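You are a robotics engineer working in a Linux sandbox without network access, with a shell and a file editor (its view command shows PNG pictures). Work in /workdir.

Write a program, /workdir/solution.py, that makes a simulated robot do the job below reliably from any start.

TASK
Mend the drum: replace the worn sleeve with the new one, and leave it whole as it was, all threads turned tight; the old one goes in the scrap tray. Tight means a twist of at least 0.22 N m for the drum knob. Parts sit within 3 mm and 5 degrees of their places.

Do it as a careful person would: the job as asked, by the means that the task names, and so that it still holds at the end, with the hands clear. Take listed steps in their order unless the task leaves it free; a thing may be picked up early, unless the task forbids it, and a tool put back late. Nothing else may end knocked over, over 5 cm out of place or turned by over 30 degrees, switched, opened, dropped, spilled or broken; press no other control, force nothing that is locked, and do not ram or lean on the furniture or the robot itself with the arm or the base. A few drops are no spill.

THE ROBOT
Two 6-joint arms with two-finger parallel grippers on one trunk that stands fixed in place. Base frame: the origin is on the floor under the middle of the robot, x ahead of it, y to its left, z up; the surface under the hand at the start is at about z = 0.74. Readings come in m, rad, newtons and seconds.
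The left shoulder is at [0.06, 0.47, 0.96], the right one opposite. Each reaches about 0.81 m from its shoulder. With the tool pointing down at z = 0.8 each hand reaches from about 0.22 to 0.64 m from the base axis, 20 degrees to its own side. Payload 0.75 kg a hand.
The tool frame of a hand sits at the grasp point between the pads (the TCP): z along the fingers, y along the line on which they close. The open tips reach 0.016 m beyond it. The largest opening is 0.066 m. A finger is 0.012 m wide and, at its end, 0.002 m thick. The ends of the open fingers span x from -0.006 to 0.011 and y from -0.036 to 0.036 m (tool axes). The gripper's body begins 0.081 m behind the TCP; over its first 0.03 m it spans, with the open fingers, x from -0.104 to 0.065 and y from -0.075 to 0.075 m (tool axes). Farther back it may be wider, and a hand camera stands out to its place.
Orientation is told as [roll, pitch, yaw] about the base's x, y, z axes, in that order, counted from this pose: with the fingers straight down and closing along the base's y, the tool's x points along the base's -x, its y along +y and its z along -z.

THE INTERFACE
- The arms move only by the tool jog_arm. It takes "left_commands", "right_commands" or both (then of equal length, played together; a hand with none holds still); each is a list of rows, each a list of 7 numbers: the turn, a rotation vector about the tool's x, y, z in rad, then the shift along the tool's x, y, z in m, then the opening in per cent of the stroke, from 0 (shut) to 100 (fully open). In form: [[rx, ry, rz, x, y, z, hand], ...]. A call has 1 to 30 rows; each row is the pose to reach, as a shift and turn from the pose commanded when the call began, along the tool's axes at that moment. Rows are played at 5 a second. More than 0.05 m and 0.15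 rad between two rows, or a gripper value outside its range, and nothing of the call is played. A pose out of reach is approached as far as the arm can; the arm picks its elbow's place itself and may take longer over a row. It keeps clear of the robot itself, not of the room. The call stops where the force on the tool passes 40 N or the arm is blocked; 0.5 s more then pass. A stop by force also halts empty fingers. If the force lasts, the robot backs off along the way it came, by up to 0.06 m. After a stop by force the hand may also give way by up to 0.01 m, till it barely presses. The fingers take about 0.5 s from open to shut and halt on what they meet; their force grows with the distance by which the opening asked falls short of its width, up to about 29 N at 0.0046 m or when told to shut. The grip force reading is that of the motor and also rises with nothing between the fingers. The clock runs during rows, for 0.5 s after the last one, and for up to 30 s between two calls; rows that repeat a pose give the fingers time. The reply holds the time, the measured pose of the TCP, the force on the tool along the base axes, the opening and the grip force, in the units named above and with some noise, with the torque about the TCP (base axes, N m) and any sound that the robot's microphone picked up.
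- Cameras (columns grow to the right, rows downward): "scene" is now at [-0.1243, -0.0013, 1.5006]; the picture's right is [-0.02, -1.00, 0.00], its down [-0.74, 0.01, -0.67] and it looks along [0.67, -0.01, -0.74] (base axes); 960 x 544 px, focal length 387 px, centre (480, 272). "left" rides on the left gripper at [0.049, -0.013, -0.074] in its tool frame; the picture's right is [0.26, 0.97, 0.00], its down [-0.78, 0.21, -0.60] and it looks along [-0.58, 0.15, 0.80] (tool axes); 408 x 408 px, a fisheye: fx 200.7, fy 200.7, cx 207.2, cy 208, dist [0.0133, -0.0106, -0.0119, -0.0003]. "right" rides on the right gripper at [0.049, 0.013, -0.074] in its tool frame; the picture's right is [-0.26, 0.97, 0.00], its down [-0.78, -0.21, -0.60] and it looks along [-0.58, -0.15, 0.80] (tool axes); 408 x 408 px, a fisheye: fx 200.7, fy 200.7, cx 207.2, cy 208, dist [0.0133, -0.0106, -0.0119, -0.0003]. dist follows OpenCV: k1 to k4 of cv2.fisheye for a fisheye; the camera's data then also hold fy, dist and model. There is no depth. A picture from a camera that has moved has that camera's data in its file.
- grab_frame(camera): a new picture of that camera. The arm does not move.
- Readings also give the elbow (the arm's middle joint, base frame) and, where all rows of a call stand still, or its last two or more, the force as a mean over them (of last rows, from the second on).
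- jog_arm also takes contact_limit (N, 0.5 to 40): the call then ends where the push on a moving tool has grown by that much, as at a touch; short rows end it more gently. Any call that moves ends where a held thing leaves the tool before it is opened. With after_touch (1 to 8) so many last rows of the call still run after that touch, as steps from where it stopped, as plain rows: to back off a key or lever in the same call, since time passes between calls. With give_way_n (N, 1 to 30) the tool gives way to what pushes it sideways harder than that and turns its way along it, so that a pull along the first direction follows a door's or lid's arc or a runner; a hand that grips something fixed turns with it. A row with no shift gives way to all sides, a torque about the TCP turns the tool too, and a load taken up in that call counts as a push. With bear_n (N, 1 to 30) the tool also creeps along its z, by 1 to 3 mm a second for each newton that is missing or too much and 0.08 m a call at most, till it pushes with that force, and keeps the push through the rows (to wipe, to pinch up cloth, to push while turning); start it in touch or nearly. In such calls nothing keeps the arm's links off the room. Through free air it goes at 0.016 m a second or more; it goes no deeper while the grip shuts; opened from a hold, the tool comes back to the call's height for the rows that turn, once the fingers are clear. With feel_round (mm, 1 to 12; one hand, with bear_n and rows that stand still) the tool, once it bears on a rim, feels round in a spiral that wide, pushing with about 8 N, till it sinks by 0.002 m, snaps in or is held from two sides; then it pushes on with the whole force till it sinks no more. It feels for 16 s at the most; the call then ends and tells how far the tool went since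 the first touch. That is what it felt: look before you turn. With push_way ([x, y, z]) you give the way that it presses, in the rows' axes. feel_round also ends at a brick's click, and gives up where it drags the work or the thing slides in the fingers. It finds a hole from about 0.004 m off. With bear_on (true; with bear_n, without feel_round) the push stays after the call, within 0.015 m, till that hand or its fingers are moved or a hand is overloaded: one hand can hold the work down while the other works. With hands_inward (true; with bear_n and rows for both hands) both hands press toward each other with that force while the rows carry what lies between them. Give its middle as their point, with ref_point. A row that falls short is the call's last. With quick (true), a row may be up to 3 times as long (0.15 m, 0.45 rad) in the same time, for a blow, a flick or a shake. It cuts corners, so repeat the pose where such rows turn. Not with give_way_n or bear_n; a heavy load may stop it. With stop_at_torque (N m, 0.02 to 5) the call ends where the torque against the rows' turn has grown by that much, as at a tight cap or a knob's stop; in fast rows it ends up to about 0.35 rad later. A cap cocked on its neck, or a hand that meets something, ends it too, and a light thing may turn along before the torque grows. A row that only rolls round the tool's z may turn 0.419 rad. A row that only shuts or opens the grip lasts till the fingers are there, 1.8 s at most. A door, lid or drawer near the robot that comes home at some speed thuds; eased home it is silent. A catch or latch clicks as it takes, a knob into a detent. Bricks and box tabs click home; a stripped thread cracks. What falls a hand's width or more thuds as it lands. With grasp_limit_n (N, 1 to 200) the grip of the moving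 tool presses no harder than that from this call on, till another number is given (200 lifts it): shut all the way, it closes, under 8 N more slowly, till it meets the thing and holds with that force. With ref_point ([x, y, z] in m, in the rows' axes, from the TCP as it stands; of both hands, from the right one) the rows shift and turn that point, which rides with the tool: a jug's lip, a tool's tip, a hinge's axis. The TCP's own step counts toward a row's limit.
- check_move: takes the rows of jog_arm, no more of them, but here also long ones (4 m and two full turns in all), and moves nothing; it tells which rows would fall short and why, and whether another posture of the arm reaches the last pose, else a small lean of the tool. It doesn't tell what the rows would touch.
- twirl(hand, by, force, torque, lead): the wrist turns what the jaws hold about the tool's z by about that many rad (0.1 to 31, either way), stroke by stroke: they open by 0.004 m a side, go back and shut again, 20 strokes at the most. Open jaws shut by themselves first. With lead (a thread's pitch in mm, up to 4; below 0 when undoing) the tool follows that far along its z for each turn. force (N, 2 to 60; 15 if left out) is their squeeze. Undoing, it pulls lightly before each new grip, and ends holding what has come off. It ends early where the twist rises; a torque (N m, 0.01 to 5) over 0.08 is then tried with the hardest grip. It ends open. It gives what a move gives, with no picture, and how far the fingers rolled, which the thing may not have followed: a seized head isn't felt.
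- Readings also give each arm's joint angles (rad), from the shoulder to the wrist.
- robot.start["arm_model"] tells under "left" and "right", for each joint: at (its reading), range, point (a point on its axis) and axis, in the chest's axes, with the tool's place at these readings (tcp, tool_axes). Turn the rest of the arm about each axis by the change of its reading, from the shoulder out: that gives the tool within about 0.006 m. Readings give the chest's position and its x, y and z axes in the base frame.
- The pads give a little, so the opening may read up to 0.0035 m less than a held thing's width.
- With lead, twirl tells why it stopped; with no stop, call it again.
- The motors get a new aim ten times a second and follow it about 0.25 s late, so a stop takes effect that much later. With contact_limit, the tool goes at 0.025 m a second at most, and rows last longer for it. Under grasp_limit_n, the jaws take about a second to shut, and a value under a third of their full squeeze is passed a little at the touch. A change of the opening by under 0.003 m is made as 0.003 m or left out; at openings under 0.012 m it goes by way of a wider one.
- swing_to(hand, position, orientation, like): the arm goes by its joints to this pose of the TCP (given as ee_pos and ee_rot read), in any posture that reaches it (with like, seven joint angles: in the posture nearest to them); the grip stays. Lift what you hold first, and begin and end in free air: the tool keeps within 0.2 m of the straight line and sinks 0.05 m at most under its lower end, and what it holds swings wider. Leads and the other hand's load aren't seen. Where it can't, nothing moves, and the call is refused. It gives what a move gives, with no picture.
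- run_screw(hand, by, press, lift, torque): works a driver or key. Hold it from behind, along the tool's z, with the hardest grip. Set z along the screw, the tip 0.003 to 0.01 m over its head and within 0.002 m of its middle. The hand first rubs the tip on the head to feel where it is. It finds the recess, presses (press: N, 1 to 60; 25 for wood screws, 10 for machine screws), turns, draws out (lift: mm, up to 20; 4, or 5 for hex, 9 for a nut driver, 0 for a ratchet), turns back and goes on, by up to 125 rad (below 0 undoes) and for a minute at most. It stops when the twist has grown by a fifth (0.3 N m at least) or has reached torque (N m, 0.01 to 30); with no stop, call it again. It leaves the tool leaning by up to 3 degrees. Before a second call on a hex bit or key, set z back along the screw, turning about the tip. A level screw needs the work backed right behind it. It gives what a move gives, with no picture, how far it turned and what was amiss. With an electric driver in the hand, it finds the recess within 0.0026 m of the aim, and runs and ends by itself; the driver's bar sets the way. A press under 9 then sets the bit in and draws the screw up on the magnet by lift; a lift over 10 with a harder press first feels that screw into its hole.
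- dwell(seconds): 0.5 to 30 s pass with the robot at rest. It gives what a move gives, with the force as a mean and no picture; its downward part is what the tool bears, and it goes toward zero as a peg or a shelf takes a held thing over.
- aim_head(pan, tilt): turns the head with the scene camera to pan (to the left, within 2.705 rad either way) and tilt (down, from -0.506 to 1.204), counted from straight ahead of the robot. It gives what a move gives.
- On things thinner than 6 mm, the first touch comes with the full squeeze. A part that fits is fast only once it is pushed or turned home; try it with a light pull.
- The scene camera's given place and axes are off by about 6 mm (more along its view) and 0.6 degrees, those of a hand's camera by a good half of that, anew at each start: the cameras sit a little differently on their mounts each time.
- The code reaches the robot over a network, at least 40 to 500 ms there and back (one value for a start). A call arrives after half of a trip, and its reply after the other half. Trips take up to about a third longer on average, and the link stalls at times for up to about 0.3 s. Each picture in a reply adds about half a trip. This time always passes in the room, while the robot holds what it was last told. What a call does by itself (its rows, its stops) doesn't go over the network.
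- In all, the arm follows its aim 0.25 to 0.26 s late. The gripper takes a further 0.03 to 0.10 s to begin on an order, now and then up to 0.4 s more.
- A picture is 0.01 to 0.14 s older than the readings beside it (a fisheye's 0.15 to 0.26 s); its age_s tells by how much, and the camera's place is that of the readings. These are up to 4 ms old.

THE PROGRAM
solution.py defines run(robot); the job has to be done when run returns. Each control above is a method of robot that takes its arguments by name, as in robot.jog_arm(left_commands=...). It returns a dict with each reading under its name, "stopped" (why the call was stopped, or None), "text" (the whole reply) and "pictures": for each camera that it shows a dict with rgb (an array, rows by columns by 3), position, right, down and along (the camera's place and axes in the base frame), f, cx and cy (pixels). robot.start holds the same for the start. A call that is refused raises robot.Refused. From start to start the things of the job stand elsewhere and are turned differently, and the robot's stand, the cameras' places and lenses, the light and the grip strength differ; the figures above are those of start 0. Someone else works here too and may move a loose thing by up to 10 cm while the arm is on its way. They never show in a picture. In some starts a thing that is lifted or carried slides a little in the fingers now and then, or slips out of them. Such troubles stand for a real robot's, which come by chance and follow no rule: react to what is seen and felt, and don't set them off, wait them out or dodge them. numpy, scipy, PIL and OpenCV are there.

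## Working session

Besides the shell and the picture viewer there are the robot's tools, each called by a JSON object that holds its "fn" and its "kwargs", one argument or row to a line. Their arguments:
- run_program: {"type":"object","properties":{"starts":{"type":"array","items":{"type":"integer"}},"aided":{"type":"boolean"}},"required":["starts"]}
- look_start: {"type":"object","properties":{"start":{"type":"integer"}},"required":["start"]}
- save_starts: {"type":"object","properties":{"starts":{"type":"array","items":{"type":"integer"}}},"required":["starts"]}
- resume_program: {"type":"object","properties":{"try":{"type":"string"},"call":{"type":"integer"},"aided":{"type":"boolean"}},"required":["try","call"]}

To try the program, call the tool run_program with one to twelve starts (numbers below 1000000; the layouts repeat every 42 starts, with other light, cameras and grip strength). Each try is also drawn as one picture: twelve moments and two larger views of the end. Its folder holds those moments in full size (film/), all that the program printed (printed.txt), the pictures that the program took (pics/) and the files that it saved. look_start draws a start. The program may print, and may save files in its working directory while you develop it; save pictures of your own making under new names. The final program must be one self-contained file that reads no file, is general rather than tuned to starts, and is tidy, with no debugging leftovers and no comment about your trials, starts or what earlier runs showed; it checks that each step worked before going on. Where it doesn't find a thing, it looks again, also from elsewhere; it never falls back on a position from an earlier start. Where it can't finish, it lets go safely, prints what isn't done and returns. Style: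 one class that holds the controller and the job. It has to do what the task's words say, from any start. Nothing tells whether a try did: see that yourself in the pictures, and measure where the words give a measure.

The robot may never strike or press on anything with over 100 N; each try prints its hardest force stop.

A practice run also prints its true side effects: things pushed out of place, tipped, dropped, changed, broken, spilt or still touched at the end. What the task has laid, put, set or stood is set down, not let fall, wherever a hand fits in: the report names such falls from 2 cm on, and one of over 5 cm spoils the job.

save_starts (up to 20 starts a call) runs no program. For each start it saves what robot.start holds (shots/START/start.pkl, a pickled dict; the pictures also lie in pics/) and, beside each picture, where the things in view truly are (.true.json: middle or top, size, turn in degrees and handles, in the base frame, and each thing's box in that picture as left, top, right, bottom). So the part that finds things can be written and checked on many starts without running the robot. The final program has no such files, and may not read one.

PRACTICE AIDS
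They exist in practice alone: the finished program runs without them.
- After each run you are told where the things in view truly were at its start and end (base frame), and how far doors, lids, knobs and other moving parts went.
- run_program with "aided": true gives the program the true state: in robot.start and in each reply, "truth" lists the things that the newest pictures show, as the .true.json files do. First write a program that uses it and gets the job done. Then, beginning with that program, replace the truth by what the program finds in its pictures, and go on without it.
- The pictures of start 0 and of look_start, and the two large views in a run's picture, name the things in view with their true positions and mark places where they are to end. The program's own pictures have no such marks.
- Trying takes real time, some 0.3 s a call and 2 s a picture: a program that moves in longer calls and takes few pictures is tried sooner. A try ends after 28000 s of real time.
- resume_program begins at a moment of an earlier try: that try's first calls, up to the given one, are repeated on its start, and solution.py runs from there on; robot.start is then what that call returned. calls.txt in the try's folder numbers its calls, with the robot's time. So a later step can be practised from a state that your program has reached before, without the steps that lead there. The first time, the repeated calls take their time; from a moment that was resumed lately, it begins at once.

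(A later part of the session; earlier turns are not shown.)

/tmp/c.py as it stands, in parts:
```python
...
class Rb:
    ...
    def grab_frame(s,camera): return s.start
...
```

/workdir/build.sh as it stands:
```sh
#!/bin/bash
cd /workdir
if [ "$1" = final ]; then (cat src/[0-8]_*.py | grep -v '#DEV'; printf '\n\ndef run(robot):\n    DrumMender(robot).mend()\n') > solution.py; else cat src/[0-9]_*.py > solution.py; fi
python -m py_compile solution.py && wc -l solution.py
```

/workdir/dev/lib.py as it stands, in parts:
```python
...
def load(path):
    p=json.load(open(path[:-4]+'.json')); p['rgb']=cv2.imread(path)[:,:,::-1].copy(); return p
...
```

View /workdir/v/z.png

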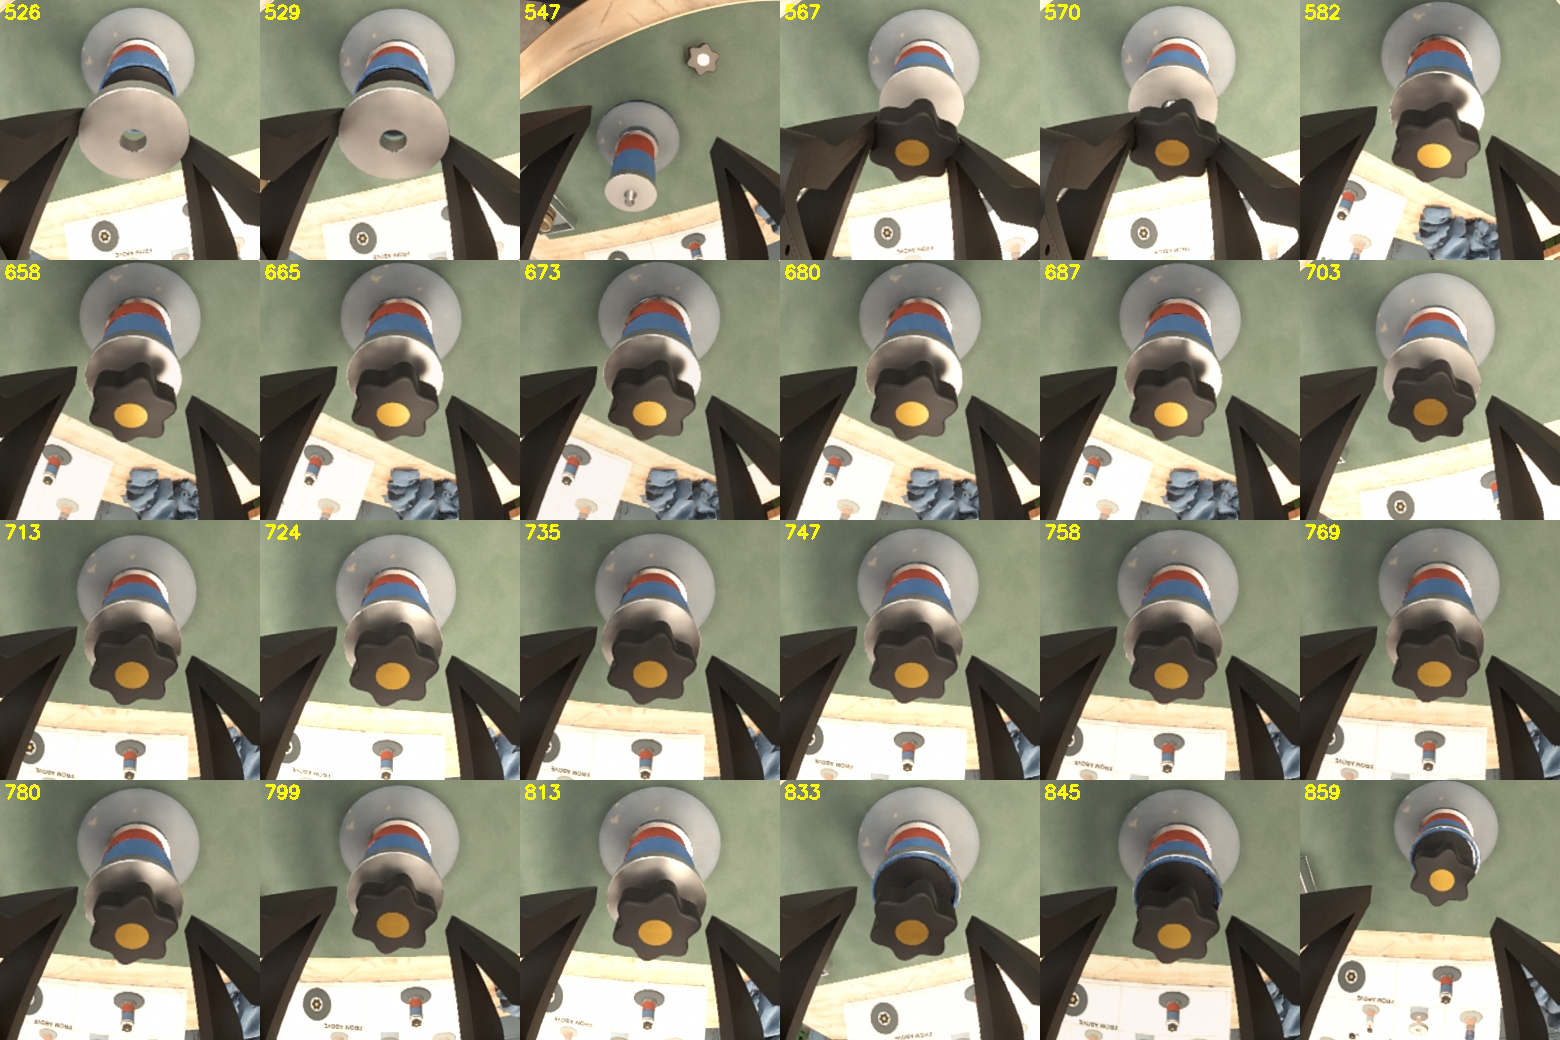

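```bash
cd /workdir && tail -105 runs/044_start4061/calls.txt | awk '{printf "%s:%.1f%s ", $1, $2-p, ($4=="jog_arm"?"":substr($4,1,1)); p=$2; if ($4=="grab_frame") print ""}'; echo; python - <<'EOF'
import json,glob,numpy as np
for f in sorted(glob.glob('/workdir/runs/044_start4061/pics/*left.json'))[-16:]:
    d=json.load(open(f)); print(f[-13:-10],np.round(np.array(d['position'])*1e3,1),round(np.degrees(np.arctan2(d['right'][1],d['right'][0])),1))
EOF
grep -h "screw\|wind\|FINAL\|HEARD" runs/038_start28/notes.txt | tail -12 | cut -c1-200; for s in 4054 4055 4056 4057 4058 4059 4062; do rm -rf runs/044_start$s/pics; done; ./build.sh
```

```text
701:1224.9g 
702:1.9 703:1.4 704:1.6 705:1.7 706:1.6 707:1.4 708:1.4 709:1.2 710:3.5 711:1.2d 712:0.3g 
713:1.9 714:1.4 715:1.7 716:1.8 717:1.6 718:1.4 719:1.4 720:1.2 721:3.4 722:1.2d 723:0.3g 
724:1.2 725:1.8 726:1.4 727:2.1 728:1.4 729:1.0 730:1.0 731:1.0 732:1.0 733:1.0 734:0.9 735:1.1 736:1.0 737:1.0 738:1.2 739:1.0 740:1.3d 741:0.3g 
742:1.2 743:1.0 744:1.0 745:1.0 746:1.7 747:1.4 748:1.6 749:1.6 750:1.4 751:1.5 752:1.2 753:3.6 754:1.3d 755:0.2g 
756:1.4 757:1.3 758:1.4 759:1.6 760:1.8 761:1.7 762:1.0 763:1.0 764:1.1 765:1.0 766:1.0 767:1.0 768:1.1 769:0.9 770:1.1 771:1.2 772:1.4 773:1.0 774:1.3d 775:0.2g 
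776:1.5 777:1.0 778:1.7 779:1.3 780:1.4 781:1.5 782:1.4 783:1.2 784:3.4 785:1.4d 786:0.2g 
787:1.3 788:1.7 789:1.6 790:1.3 791:1.4 792:1.0 793:1.0 794:1.0 795:1.0 796:1.0 797:1.2 798:2.6 799:1.2d 800:0.3g 
801:5.5 802:4.0 803:1.4d 804:0.3g 
805:5.0 
673 [424.6  53.6 958.1] 119.7
680 [424.7  52.5 958.3] 119.2
687 [424.3  52.6 958.2] 119.5
703 [432.9 109.8 961.1] 63.0
713 [425.5  84.4 960.9] 88.9
724 [426.1  81.8 959.8] 90.1
735 [426.7  82.9 959.9] 90.2
747 [422.8  83.3 957.5] 89.9
758 [423.6  82.9 957.4] 90.0
769 [423.8  81.2 957.3] 89.9
780 [424.2  81.9 956. ] 90.2
799 [426.8  93.  961. ] 79.8
813 [425.3  79.8 957.2] 90.4
833 [433.2 109.5 957. ] 62.4
845 [424.1  80.8 956.5] 88.8
859 [427.9  84.8 998.9] 85.0
647 t1041 screw 2.5 due 1.0 [440.   19.7 895.2] [ -9.6 -23.4] roll -1.101 w 0.0351 Fz 1.0 Tz 0.01
654 t1057 screw 2.1 due 0.5 [440.8  21.  893.9] [ -9.1 -23.1] roll -1.093 w 0.0354 Fz 1.1 Tz 0.14
672 t1084 screw 1.5 due -0.0 [441.6  20.7 893.3] [ -8.6 -23.7] roll -1.064 w 0.0354 Fz 4.4 Tz 0.1
685 t1101 screw 0.3 due -0.2 [438.9  18.  889.7] [  2.1 -14.5] roll -0.556 w 0.0351 Fz 5.2 Tz 0.05
700 t1122 screw 0.5 due -0.4 [439.5  17.8 893.6] [  1.8 -14.8] roll -0.599 w 0.0351 Fz 7.6 Tz 0.04
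712 t1141 screw 0.1 due -0.7 [439.9  16.4 890.3] [  2.3 -14.7] roll -0.558 w 0.0354 Fz 13.3 Tz 0.07
727 t1162 screw -0.1 due -0.9 [439.6  15.9 894.3] [  2.3 -15.1] roll -0.554 w 0.0351 Fz 7.5 Tz 0.05
740 t1181 screw -0.0 due -1.2 [439.   18.4 890.3] [  1.8 -14.3] roll -0.562 w 0.0354 Fz 6.4 Tz 0.09
748 t1192 HEARD ['stopped in row 3 (left hand): the torque grew by the amount asked; the commanded pose is now the measured one'] [-3.8, 7.0, -1.2]
748 t1192 screw -0.2 due -1.4 [436.7  16.2 891. ] [13.3 -6.1] roll 0.484 w 0.0354 Fz -1.2 Tz -0.02
754 t1198 wind [0.   0.08 0.38 0.43 0.62 0.65] [438.   15.8 890.4] [14.  -6.3] roll 0.464 w 0.0354 Fz 12.4 Tz 0.65
758 t1202 FINAL -0.00041524585399138614
1401 solution.py
```

{"fn": "run_program", "kwargs": {
  "starts": [4061,4060,4063],
  "aided": true
}}

```text
start 4061: the program ran to its end; ended at 1311 s after 749 calls; force stops 0; side effects: none; picture: runs/045_start4061/film.png
truly, at the start (base frame, m): drum setting post middle [0.488, 0.086, 0.816], turned -45.0 degrees; wide steel flange middle [0.488, 0.086, 0.779], turned -45.0 degrees; new sleeve middle [0.497, 0.251, 0.769], turned -29.0 degrees; blue fine sleeve middle [0.488, 0.086, 0.839], turned -45.0 degrees; thick alloy flange middle [0.488, 0.086, 0.864], turned -45.0 degrees; drum knob middle [0.488, 0.086, 0.88], turned -45.0 degrees; worn sleeve middle [0.488, 0.086, 0.801], turned -45.0 degrees; scrap tray top [0.545, -0.19, 0.754], turned -94.0 degrees; sanding drum parts board middle [0.503, 0.064, 0.745], turned -94.0 degrees; scrap tray middle [0.545, -0.19, 0.764], turned -94.0 degrees
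truly, at the end (base frame, m): drum setting post middle [0.495, 0.082, 0.816], turned -43.0 degrees; wide steel flange middle [0.495, 0.082, 0.779], turned -44.0 degrees; new sleeve middle [0.495, 0.082, 0.801], turned -45.0 degrees; blue fine sleeve middle [0.495, 0.082, 0.839], turned -45.0 degrees; thick alloy flange middle [0.495, 0.082, 0.863], turned -43.0 degrees; drum knob middle [0.495, 0.082, 0.88], turned 107.0 degrees; worn sleeve middle [0.549, -0.189, 0.773], turned 159.0 degrees; scrap tray top [0.545, -0.19, 0.754], turned -94.0 degrees
The drum is mended, and the worn sleeve is in the scrap tray.

start 4060: the program ran to its end; ended at 1205 s after 818 calls; force stops 0; side effects: none; picture: runs/045_start4060/film.png
truly, at the start (base frame, m): drum setting post middle [0.446, 0.02, 0.816], turned -121.0 degrees; wide steel flange middle [0.446, 0.02, 0.779], turned -121.0 degrees; new sleeve middle [0.512, 0.213, 0.769], turned -13.0 degrees; blue fine sleeve middle [0.446, 0.02, 0.839], turned -121.0 degrees; thick alloy flange middle [0.446, 0.02, 0.864], turned -121.0 degrees; drum knob middle [0.446, 0.02, 0.88], turned -121.0 degrees; worn sleeve middle [0.446, 0.02, 0.801], turned -121.0 degrees; scrap tray top [0.486, -0.141, 0.754], turned -89.0 degrees; sanding drum parts board middle [0.421, 0.108, 0.745], turned -89.0 degrees; scrap tray middle [0.486, -0.141, 0.764], turned -89.0 degrees
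truly, at the end (base frame, m): drum setting post middle [0.443, 0.014, 0.816], turned -119.0 degrees; wide steel flange middle [0.444, 0.014, 0.779], turned -120.0 degrees; new sleeve middle [0.444, 0.014, 0.801], turned -39.0 degrees; blue fine sleeve middle [0.444, 0.014, 0.839], turned -127.0 degrees; thick alloy flange middle [0.443, 0.014, 0.863], turned -124.0 degrees; drum knob middle [0.443, 0.014, 0.88], turned 45.0 degrees; worn sleeve middle [0.493, -0.139, 0.773], turned -156.0 degrees; scrap tray top [0.487, -0.141, 0.754], turned -89.0 degrees
The drum is mended, and the worn sleeve is in the scrap tray.

start 4063: the program ran to its end; ended at 1187 s after 795 calls; force stops 0; side effects: none; picture: runs/045_start4063/film.png
truly, at the start (base frame, m): drum setting post middle [0.549, 0.166, 0.816], turned -135.0 degrees; wide steel flange middle [0.549, 0.166, 0.779], turned -135.0 degrees; new sleeve middle [0.417, 0.332, 0.769], turned -126.0 degrees; blue fine sleeve middle [0.549, 0.166, 0.839], turned -135.0 degrees; thick alloy flange middle [0.549, 0.166, 0.864], turned -135.0 degrees; drum knob middle [0.549, 0.166, 0.88], turned -135.0 degrees; worn sleeve middle [0.549, 0.166, 0.801], turned -135.0 degrees; scrap tray top [0.529, -0.148, 0.754], turned -90.0 degrees; scrap tray middle [0.529, -0.148, 0.764], turned -90.0 degrees; sanding drum parts board middle [0.47, 0.102, 0.745], turned -90.0 degrees
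truly, at the end (base frame, m): drum setting post middle [0.557, 0.166, 0.816], turned -136.0 degrees; wide steel flange middle [0.557, 0.166, 0.779], turned -137.0 degrees; new sleeve middle [0.557, 0.166, 0.801], turned -141.0 degrees; blue fine sleeve middle [0.558, 0.166, 0.839], turned -136.0 degrees; thick alloy flange middle [0.558, 0.165, 0.863], turned -140.0 degrees; drum knob middle [0.557, 0.166, 0.88], turned 37.0 degrees; worn sleeve middle [0.529, -0.15, 0.773], turned -178.0 degrees; scrap tray top [0.529, -0.149, 0.754], turned -90.0 degrees
The drum is mended, and the worn sleeve is in the scrap tray.
```

```bash
cd /workdir && rm -rf runs/045_*/pics && cat > solution.py <<'EOF'
def run(robot):
    def show(tag,r): print(tag,r['left_ee_pos'],r['left_ee_rot'],'F',r['left_wrist_force'],'T',r['left_torque'],'w',r['left_width'],r['stopped'] or '',[l for l in r['text'].split('\n') if 'heard' in l] or '')
    def truth():
        T=robot.grab_frame(camera='left')['truth']
        print('   ',*[f"{t['name'][-11:]} {t['centre'][2]} y{t['yaw']:.0f} t{t.get('tilt')};" for t in T if 'centre' in t and any(k in t['name'] for k in ('post','flange','core','knob','fine','new'))])
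    show('start',robot.start); truth()
    for i in range(16):
        show(i,robot.jog_arm(left_commands=[[0,0,0.015,0,0,0,0]]))
        if i%4==3: truth()
    robot.jog_arm(left_commands=[[0,0,0,0,0,0,90]]); truth()
EOF
for s in 4061 4060 4063; do grep -h "screw\|wind\|FINAL\|HEARD" runs/045_start$s/notes.txt | tail -9 | cut -c1-150; echo; done
```

```text
678 t1194 screw 0.2 due -0.2 [507.   78.6 891.8] [ 2.7 -8.9] roll -0.566 w 0.0354 Fz 3.1 Tz 0.01
689 t1212 screw -0.1 due -0.5 [507.4  79.1 891.7] [ 2.6 -8.6] roll -0.571 w 0.0354 Fz 5.0 Tz -0.0
700 t1230 screw -0.5 due -0.7 [508.1  78.  890. ] [ 2.7 -8.6] roll -0.544 w 0.0354 Fz 2.0 Tz 0.12
716 t1254 screw -0.7 due -1.0 [508.2  77.8 889.7] [ 2.6 -8.9] roll -0.571 w 0.0354 Fz 4.3 Tz 0.03
728 t1273 screw -0.7 due -1.3 [508.3  78.2 889.8] [ 2.6 -8.8] roll -0.561 w 0.0354 Fz 2.5 Tz 0.18
735 t1284 HEARD ['stopped in row 3 (left hand): the torque grew by the amount asked; the commanded pose is now the measured one'] [-16.1, 14.5, -5.9]
735 t1284 screw -0.6 due -1.5 [507.9  77.3 891.3] [ 8.3 -3. ] roll 0.461 w 0.0354 Fz -5.9 Tz -0.13
740 t1289 wind [0.   0.08 0.38 0.5  0.6 ] [508.8  76.8 890.9] [ 9.  -3.3] roll 0.458 w 0.0354 Fz 7.9 Tz 0.6
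744 t1294 FINAL -0.0009341653369630554

730 t1085 screw 0.9 due 0.1 [459.3  20.2 893.8] [  2.2 -14.5] roll -0.582 w 0.0353 Fz 7.1 Tz -0.01
746 t1106 screw 0.8 due -0.2 [459.4  19.4 896.7] [  2.7 -14.7] roll -0.567 w 0.0353 Fz 8.6 Tz 0.0
760 t1124 screw 0.5 due -0.4 [459.7  18.7 894. ] [  2.7 -14.6] roll -0.566 w 0.0353 Fz 4.6 Tz -0.05
777 t1146 screw 0.2 due -0.7 [459.3  18.4 893.9] [  2.2 -14.8] roll -0.579 w 0.0355 Fz 8.5 Tz 0.12
791 t1164 screw 0.3 due -1.0 [459.3  19.1 889.9] [  2.5 -14.5] roll -0.555 w 0.0353 Fz 3.5 Tz 0.07
804 t1181 HEARD ['stopped in row 3 (left hand): the torque grew by the amount asked; the commanded pose is now the measured one'] [14.5, -16.1, 7.8]
804 t1181 screw -0.1 due -1.2 [459.9  17.6 891.7] [  3.1 -14.6] roll -0.481 w 0.0355 Fz 7.8 Tz -0.04
809 t1186 wind [0.   0.14 0.25 0.49 0.66] [460.3  17.4 891.4] [  3.7 -15.3] roll -0.485 w 0.0353 Fz 4.5 Tz 0.66
813 t1190 FINAL -0.00015039542428180175

731 t1106 screw -0.7 due -0.7 [559.1 168.3 891.8] [ 4.  -7.9] roll -0.549 w 0.0353 Fz 4.9 Tz 0.05
738 t1116 HEARD ['stopped in row 4 (left hand): the torque grew by the amount asked; the commanded pose is now the measured one'] [-19.3, 12.6, -6.5]
738 t1116 screw -0.9 due -1.0 [558.5 166.9 891.7] [ 9.1 -2.6] roll 0.315 w 0.0353 Fz -6.5 Tz -0.08
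748 t1124 wind [0.   0.12 0.31 0.2  0.17 0.39 0.24 0.2  0.18 0.16] [559.3 166.5 889.5] [ 9.6 -3. ] roll 0.209 w 0.0353 Fz 7.3 Tz 0.16
762 t1138 screw -1.2 due -1.2 [559.7 167.8 891.8] [ 4.  -8.1] roll -0.576 w 0.0353 Fz 3.7 Tz 0.04
773 t1153 screw -0.9 due -1.4 [560.1 167.4 891.2] [ 3.7 -8.1] roll -0.577 w 0.0353 Fz 3.3 Tz 0.06
781 t1164 screw -0.9 due -1.7 [561.1 167.3 891.9] [ 8.4 -4.7] roll 0.111 w 0.0356 Fz -2.0 Tz 0.67
786 t1168 wind [0.   0.25 0.39 0.51 0.73] [562.2 167.2 890.8] [ 9.  -5.3] roll 0.100 w 0.0356 Fz 19.5 Tz 0.73
790 t1172 FINAL -0.0011917885821345897
```

{"fn": "resume_program", "kwargs": {
  "try": "044_start4061",
  "call": 728,
  "aided": true
}}

```text
start 4061: the program ran to its end; ended at 1287 s after 23 calls; force stops 0; side effects: none; picture: runs/046_start4061/film.png
truly, at the start (base frame, m): drum setting post middle [0.488, 0.086, 0.816], turned -45.0 degrees; wide steel flange middle [0.488, 0.086, 0.779], turned -45.0 degrees; new sleeve middle [0.497, 0.251, 0.769], turned -29.0 degrees; blue fine sleeve middle [0.488, 0.086, 0.839], turned -45.0 degrees; thick alloy flange middle [0.488, 0.086, 0.864], turned -45.0 degrees; drum knob middle [0.488, 0.086, 0.88], turned -45.0 degrees; worn sleeve middle [0.488, 0.086, 0.801], turned -45.0 degrees; scrap tray top [0.545, -0.19, 0.754], turned -94.0 degrees; sanding drum parts board middle [0.503, 0.064, 0.745], turned -94.0 degrees; scrap tray middle [0.545, -0.19, 0.764], turned -94.0 degrees
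truly, at the end (base frame, m): drum setting post middle [0.489, 0.081, 0.816], turned -45.0 degrees; wide steel flange middle [0.489, 0.081, 0.779], turned -46.0 degrees; new sleeve middle [0.489, 0.08, 0.801], turned -47.0 degrees; blue fine sleeve middle [0.489, 0.081, 0.839], turned -45.0 degrees; thick alloy flange middle [0.489, 0.081, 0.863], turned -45.0 degrees; drum knob middle [0.489, 0.081, 0.88], turned -89.0 degrees; worn sleeve middle [0.545, -0.189, 0.773], turned -171.0 degrees; scrap tray top [0.545, -0.19, 0.754], turned -94.0 degrees; sanding drum parts board middle [0.505, 0.062, 0.745], turned -94.0 degrees; scrap tray middle [0.545, -0.19, 0.764], turned -94.0 degrees; sanding drum leaflet middle [0.834, -0.026, 0.873], turned -92.0 degrees
.88 y-76 t0;
0 [0.4862, 0.0775, 0.8904] [-0.046, -0.19, -0.316] F [-0.2, -0.4, 1.7] T [0.49, 0.43, 0.15] w 0.0354  
1 [0.4864, 0.0771, 0.8898] [-0.045, -0.192, -0.325] F [5.4, -6.3, 5.6] T [0.5, 0.5, 0.18] w 0.0354  
2 [0.4864, 0.0771, 0.8893] [-0.042, -0.194, -0.34] F [-14.1, 12.5, 6.4] T [-0.39, -0.26, 0.1] w 0.0354  
3 [0.4867, 0.0772, 0.8891] [-0.038, -0.196, -0.359] F [4.3, -4.6, 4.1] T [0.51, 0.4, 0.15] w 0.0354  
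    etting post 0.816 y-45 t0; teel flange 0.779 y-45 t0; new sleeve 0.801 y-47 t0; fine sleeve 0.839 y-44 t0; lloy flange 0.863 y-44 t0; drum knob 0.88 y-79 t0;
4 [0.4865, 0.0771, 0.8883] [-0.037, -0.196, -0.368] F [-4.4, 3.7, 0.6] T [-0.15, 0.04, 0.14] w 0.0354  
5 [0.4865, 0.0771, 0.8884] [-0.037, -0.196, -0.37] F [-15.3, 14.0, -1.1] T [-0.4, -0.2, 0.31] w 0.0354  
6 [0.4865, 0.0771, 0.8884] [-0.037, -0.193, -0.374] F [-15.8, 14.2, -0.3] T [-0.27, -0.4, 0.58] w 0.0354  
7 [0.4866, 0.0771, 0.8883] [-0.037, -0.194, -0.384] F [-12.5, 11.5, -0.3] T [-0.06, -0.25, 0.69] w 0.0354  
    etting post 0.816 y-45 t0; teel flange 0.779 y-45 t0; new sleeve 0.801 y-47 t0; fine sleeve 0.839 y-44 t0; lloy flange 0.863 y-44 t0; drum knob 0.88 y-80 t0;
8 [0.4868, 0.077, 0.8884] [-0.033, -0.194, -0.397] F [1.7, -1.8, 3.2] T [0.09, 0.5, 0.61] w 0.0354  
9 [0.4869, 0.0768, 0.8881] [-0.024, -0.197, -0.452] F [10.0, -9.5, 6.6] T [0.16, 0.54, 0.04] w 0.0354  
10 [0.4868, 0.0769, 0.8881] [-0.021, -0.197, -0.461] F [-10.3, 10.8, 0.4] T [-0.57, -0.07, 0.07] w 0.0354  
11 [0.4868, 0.0769, 0.8881] [-0.019, -0.197, -0.476] F [-8.5, 8.7, 0.4] T [-0.46, -0.03, 0.12] w 0.0354  
    etting post 0.816 y-45 t0; teel flange 0.779 y-46 t0; new sleeve 0.801 y-47 t0; fine sleeve 0.839 y-45 t0; lloy flange 0.863 y-45 t0; drum knob 0.88 y-85 t0;
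12 [0.4868, 0.0769, 0.8881] [-0.016, -0.197, -0.489] F [-7.3, 8.3, 5.3] T [-0.36, -0.08, 0.18] w 0.0354  
13 [0.4868, 0.0769, 0.8881] [-0.016, -0.197, -0.49] F [-8.4, 6.3, -0.4] T [-0.25, -0.32, 0.54] w 0.0354  
14 [0.4869, 0.0769, 0.8881] [-0.016, -0.196, -0.494] F [-7.8, 5.7, -0.3] T [-0.19, -0.42, 0.65] w 0.0354  
15 [0.487, 0.0767, 0.8879] [-0.009, -0.197, -0.537] F [11.7, -9.2, 6.0] T [0.06, 0.63, 0.11] w 0.0354  
    etting post 0.816 y-45 t0; teel flange 0.779 y-46 t0; new sleeve 0.801 y-47 t0; fine sleeve 0.839 y-45 t0; lloy flange 0.863 y-45 t0; drum knob 0.88 y-88 t0;
    etting post 0.816 y-45 t0; teel flange 0.779 y-46 t0; new sleeve 0.801 y-47 t0; fine sleeve 0.839 y-45 t0; lloy flange 0.863 y-45 t0; drum knob 0.88 y-89 t0;
```

```bash
cd /workdir && cp solution.py dev/exp_wind.py && cp dev/solution_041.py solution.py && grep -v " post \[\|scrap\|sleeve\|flange" runs/043_start41/notes.txt | cut -c1-125 | grep "knob\|screw\|wind\|pull\|crack\|HEARD"
```

```text
33 t52   pic10 m0.47 knob [482.5 218.1 880. ] q0.98 true [0.492, 0.226, 0.88] -123.0 0
36 t58   pic11 m0.41 knob [483.3 218.3 880.6] q0.98 true [0.492, 0.226, 0.88] -123.0 0
41 t63   pic12 m0.34 knob [482.4 217.9 881.6] q0.92 true [0.492, 0.226, 0.88] -123.0 0
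46 t69 crack [483.  218.6 892. ] [ 0.5 -0.5] roll -1.468 w 0.0352 Fz 20.5 Tz -0.18
52 t78   pic13 m0.33 knob [482.7 217.8 882.1] q0.96 true [0.492, 0.226, 0.881] 119.0 0
57 t84 crack [482.6 217.  891.9] [ 0.2 -0.4] roll -1.446 w 0.0352 Fz 15.3 Tz -0.15
63 t93   pic14 m0.33 knob [483. 218. 883.] q0.94 true [0.492, 0.226, 0.882] -2.0 0
71 t104   pic15 m0.34 knob [483.5 217.9 883.8] q0.91 true [0.493, 0.226, 0.883] -122.0 0
80 t116   pic16 m0.33 knob [483.4 218.1 885. ] q0.90 true [0.493, 0.226, 0.884] 118.0 0
88 t127   pic17 m0.35 knob [483.8 218.  885.8] q0.93 true [0.493, 0.225, 0.885] -2.0 0
96 t138   pic18 m0.33 knob [484.  218.2 886.7] q0.93 true [0.493, 0.225, 0.886] -122.0 0
105 t150   pic19 m0.33 knob [484.2 218.1 887.7] q0.94 true [0.493, 0.225, 0.887] 118.0 0
113 t162   pic20 m0.33 knob [484.1 218.  888.7] q0.96 true [0.493, 0.225, 0.888] -2.0 0
119 t171 pull 7.77 3.5 [484.5 218.8 902.8] [0.2 0.3] roll 2.592 w 0.0352 Fz -9.7 Tz 0.05
121 t172   pic21 m0.52 knob [484.6 217.3 893.8] q0.90 true [0.494, 0.225, 0.893] -122.0 0
124 t174   pic22 m0.52 knob [484.6 216.7 905. ] q0.85 true [0.494, 0.224, 0.904] -122.0 0 held [0.4 0.1 9.8] [-0.3  0.1]
128 t184   pic23 m0.30 knob [459.7 365.5 779.6] q0.89 true [0.468, 0.372, 0.78] 105.0 0 held [0.4 0.2 9.9] [-0.5 -0.2]
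134 t190   pic24 m0.41 knob [458.4 363.1 760.7] q0.95 true [0.467, 0.371, 0.761] 106.0 0
318 t400 PLAN knob post left 0.0 None
321 t405   pic72 m0.51 knob [458.4 363.2 761.2] q0.89 true [0.467, 0.371, 0.761] 106.0 0
324 t407   pic73 m0.44 knob [458.5 363.2 760.8] q0.98 true [0.467, 0.371, 0.761] 106.0 0
328 t411   pic74 m0.33 knob [458.2 363.5 760.9] q0.96 true [0.467, 0.371, 0.761] 106.0 0
330 t413 gripped knob [460.  363.6 772. ] [-0.1  0.1] roll 0.014 w 0.0352 Fz 5.3 Tz -0.11
333 t416   pic75 m0.31 knob [459.1 363.7 779.2] q0.89 true [0.467, 0.371, 0.78] 106.0 0 held [ 1.2  0.1 11.5] [-0.3  0.3]
336 t420   pic76 m0.29 knob [484.9 217.6 903. ] q0.81 true [0.493, 0.225, 0.903] 89.0 0 held [ 1.2 -0.1 11.4] [-0.1  1.1]
339 t422   pic77 m0.27 knob [484.5 217.4 896.5] q0.83 true [0.493, 0.225, 0.896] 89.0 1 held [ 1.2 -0.1 11.4] [-0.2  1.4]
344 t428   pic78 m0.56 knob [484.2 217.8 889.3] q0.91 true [0.493, 0.225, 0.889] 89.0 0
349 t436 screw 8.6 due 7.4 [483.5 217.3 898.7] [-0.2  0.1] roll -2.580 w 0.0352 Fz 11.0 Tz 0.09
353 t442   pic79 m0.50 knob [484.4 218.  887.9] q0.87 true [0.493, 0.225, 0.888] -179.0 0
357 t448 screw 7.3 due 6.4 [484.1 217.6 898.2] [-0.  -0.3] roll -2.582 w 0.0352 Fz 8.7 Tz 0.06
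361 t454   pic80 m0.51 knob [484.6 218.  886.7] q0.87 true [0.493, 0.225, 0.887] -59.0 0
365 t461 screw 6.2 due 5.4 [484.5 217.5 896.8] [-0.2 -0.1] roll -2.577 w 0.0352 Fz 11.8 Tz 0.06
369 t467   pic81 m0.51 knob [484.7 218.1 885.8] q0.88 true [0.494, 0.225, 0.886] 61.0 0
373 t473 screw 4.7 due 4.4 [484.  217.4 896.5] [-0. -0.] roll -2.584 w 0.0352 Fz 13.5 Tz 0.06
377 t479   pic82 m0.50 knob [484.6 217.8 884.8] q0.88 true [0.494, 0.225, 0.885] -179.0 0
381 t486 screw 4.3 due 3.4 [484.8 217.5 894.7] [ 0.  -0.2] roll -2.583 w 0.0352 Fz 11.6 Tz 0.03
385 t492   pic83 m0.51 knob [484.7 217.9 883.9] q0.87 true [0.494, 0.225, 0.884] -59.0 0
389 t498 screw 3.3 due 2.4 [483.5 217.2 894.3] [-0.2  0.1] roll -2.583 w 0.0352 Fz 10.4 Tz 0.03
393 t504   pic84 m0.50 knob [484.7 217.8 882.9] q0.84 true [0.494, 0.225, 0.883] 61.0 0
413 t525 screw 2.2 due 1.4 [485.1 217.3 892.2] [ 0.4 -0.6] roll -2.587 w 0.0352 Fz 13.5 Tz 0.06
417 t531   pic85 m0.47 knob [485.1 217.7 881.7] q0.85 true [0.494, 0.225, 0.882] -179.0 0
437 t552 screw 1.4 due 0.4 [485.2 216.7 891.9] [ 0.1 -0.5] roll -2.582 w 0.0352 Fz 16.1 Tz 0.08
441 t558   pic86 m0.48 knob [485.6 217.2 880.8] q0.76 true [0.495, 0.224, 0.881] -59.0 0
462 t580 screw 0.3 due -0.6 [485.3 216.5 887.5] [ 0.1 -0.1] roll -2.589 w 0.0355 Fz 12.1 Tz 0.14
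466 t586   pic87 m0.44 knob [486.  216.9 879.8] q0.78 true [0.495, 0.224, 0.88] 62.0 0
478 t599 HEARD ['stopped in row 2 (left hand): the torque grew by the amount asked; the commanded pose is now the measured on
478 t599 screw -0.8 due -1.6 [486.8 215.4 888.3] [ 0.2 -1. ] roll -0.456 w 0.0355 Fz 0.7 Tz -0.12
482 t603 wind [0.   0.28 0.52 0.57] [487.3 215.2 887.9] [ 0.7 -1.3] roll -0.444 w 0.0355 Fz 10.0 Tz 0.57
486 t608   pic88 m0.32 knob [487.  215.8 878.8] q0.99 true [0.496, 0.224, 0.88] -54.0 0
```

```bash
cd /workdir && ls && ls runs | tail -30 && wc -l src/*.py && cmp solution.py dev/solution_041.py && echo same
```

```text
__pycache__
build.sh
dev
pics
runs
shots
solution.py
src
src_014
src_015
src_026
src_030
src_033
src_041
start0
v
042_start4046
042_start4047
042_start4048
042_start4049
042_start4050
042_start4051
042_start4052
042_start4053
043_start35
043_start4033
043_start4036
043_start4040
043_start4049
043_start4051
043_start4053
043_start41
044_start4054
044_start4055
044_start4056
044_start4057
044_start4058
044_start4059
044_start4060
044_start4061
044_start4062
044_start4063
045_start4060
045_start4061
045_start4063
046_start4061
  215 src/0_head.py
   94 src/1_kin.py
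  139 src/2_motion.py
  289 src/3_vision.py
  203 src/4_plan.py
  408 src/5_job.py
   53 src/9_dev.py
 1401 total
same
```

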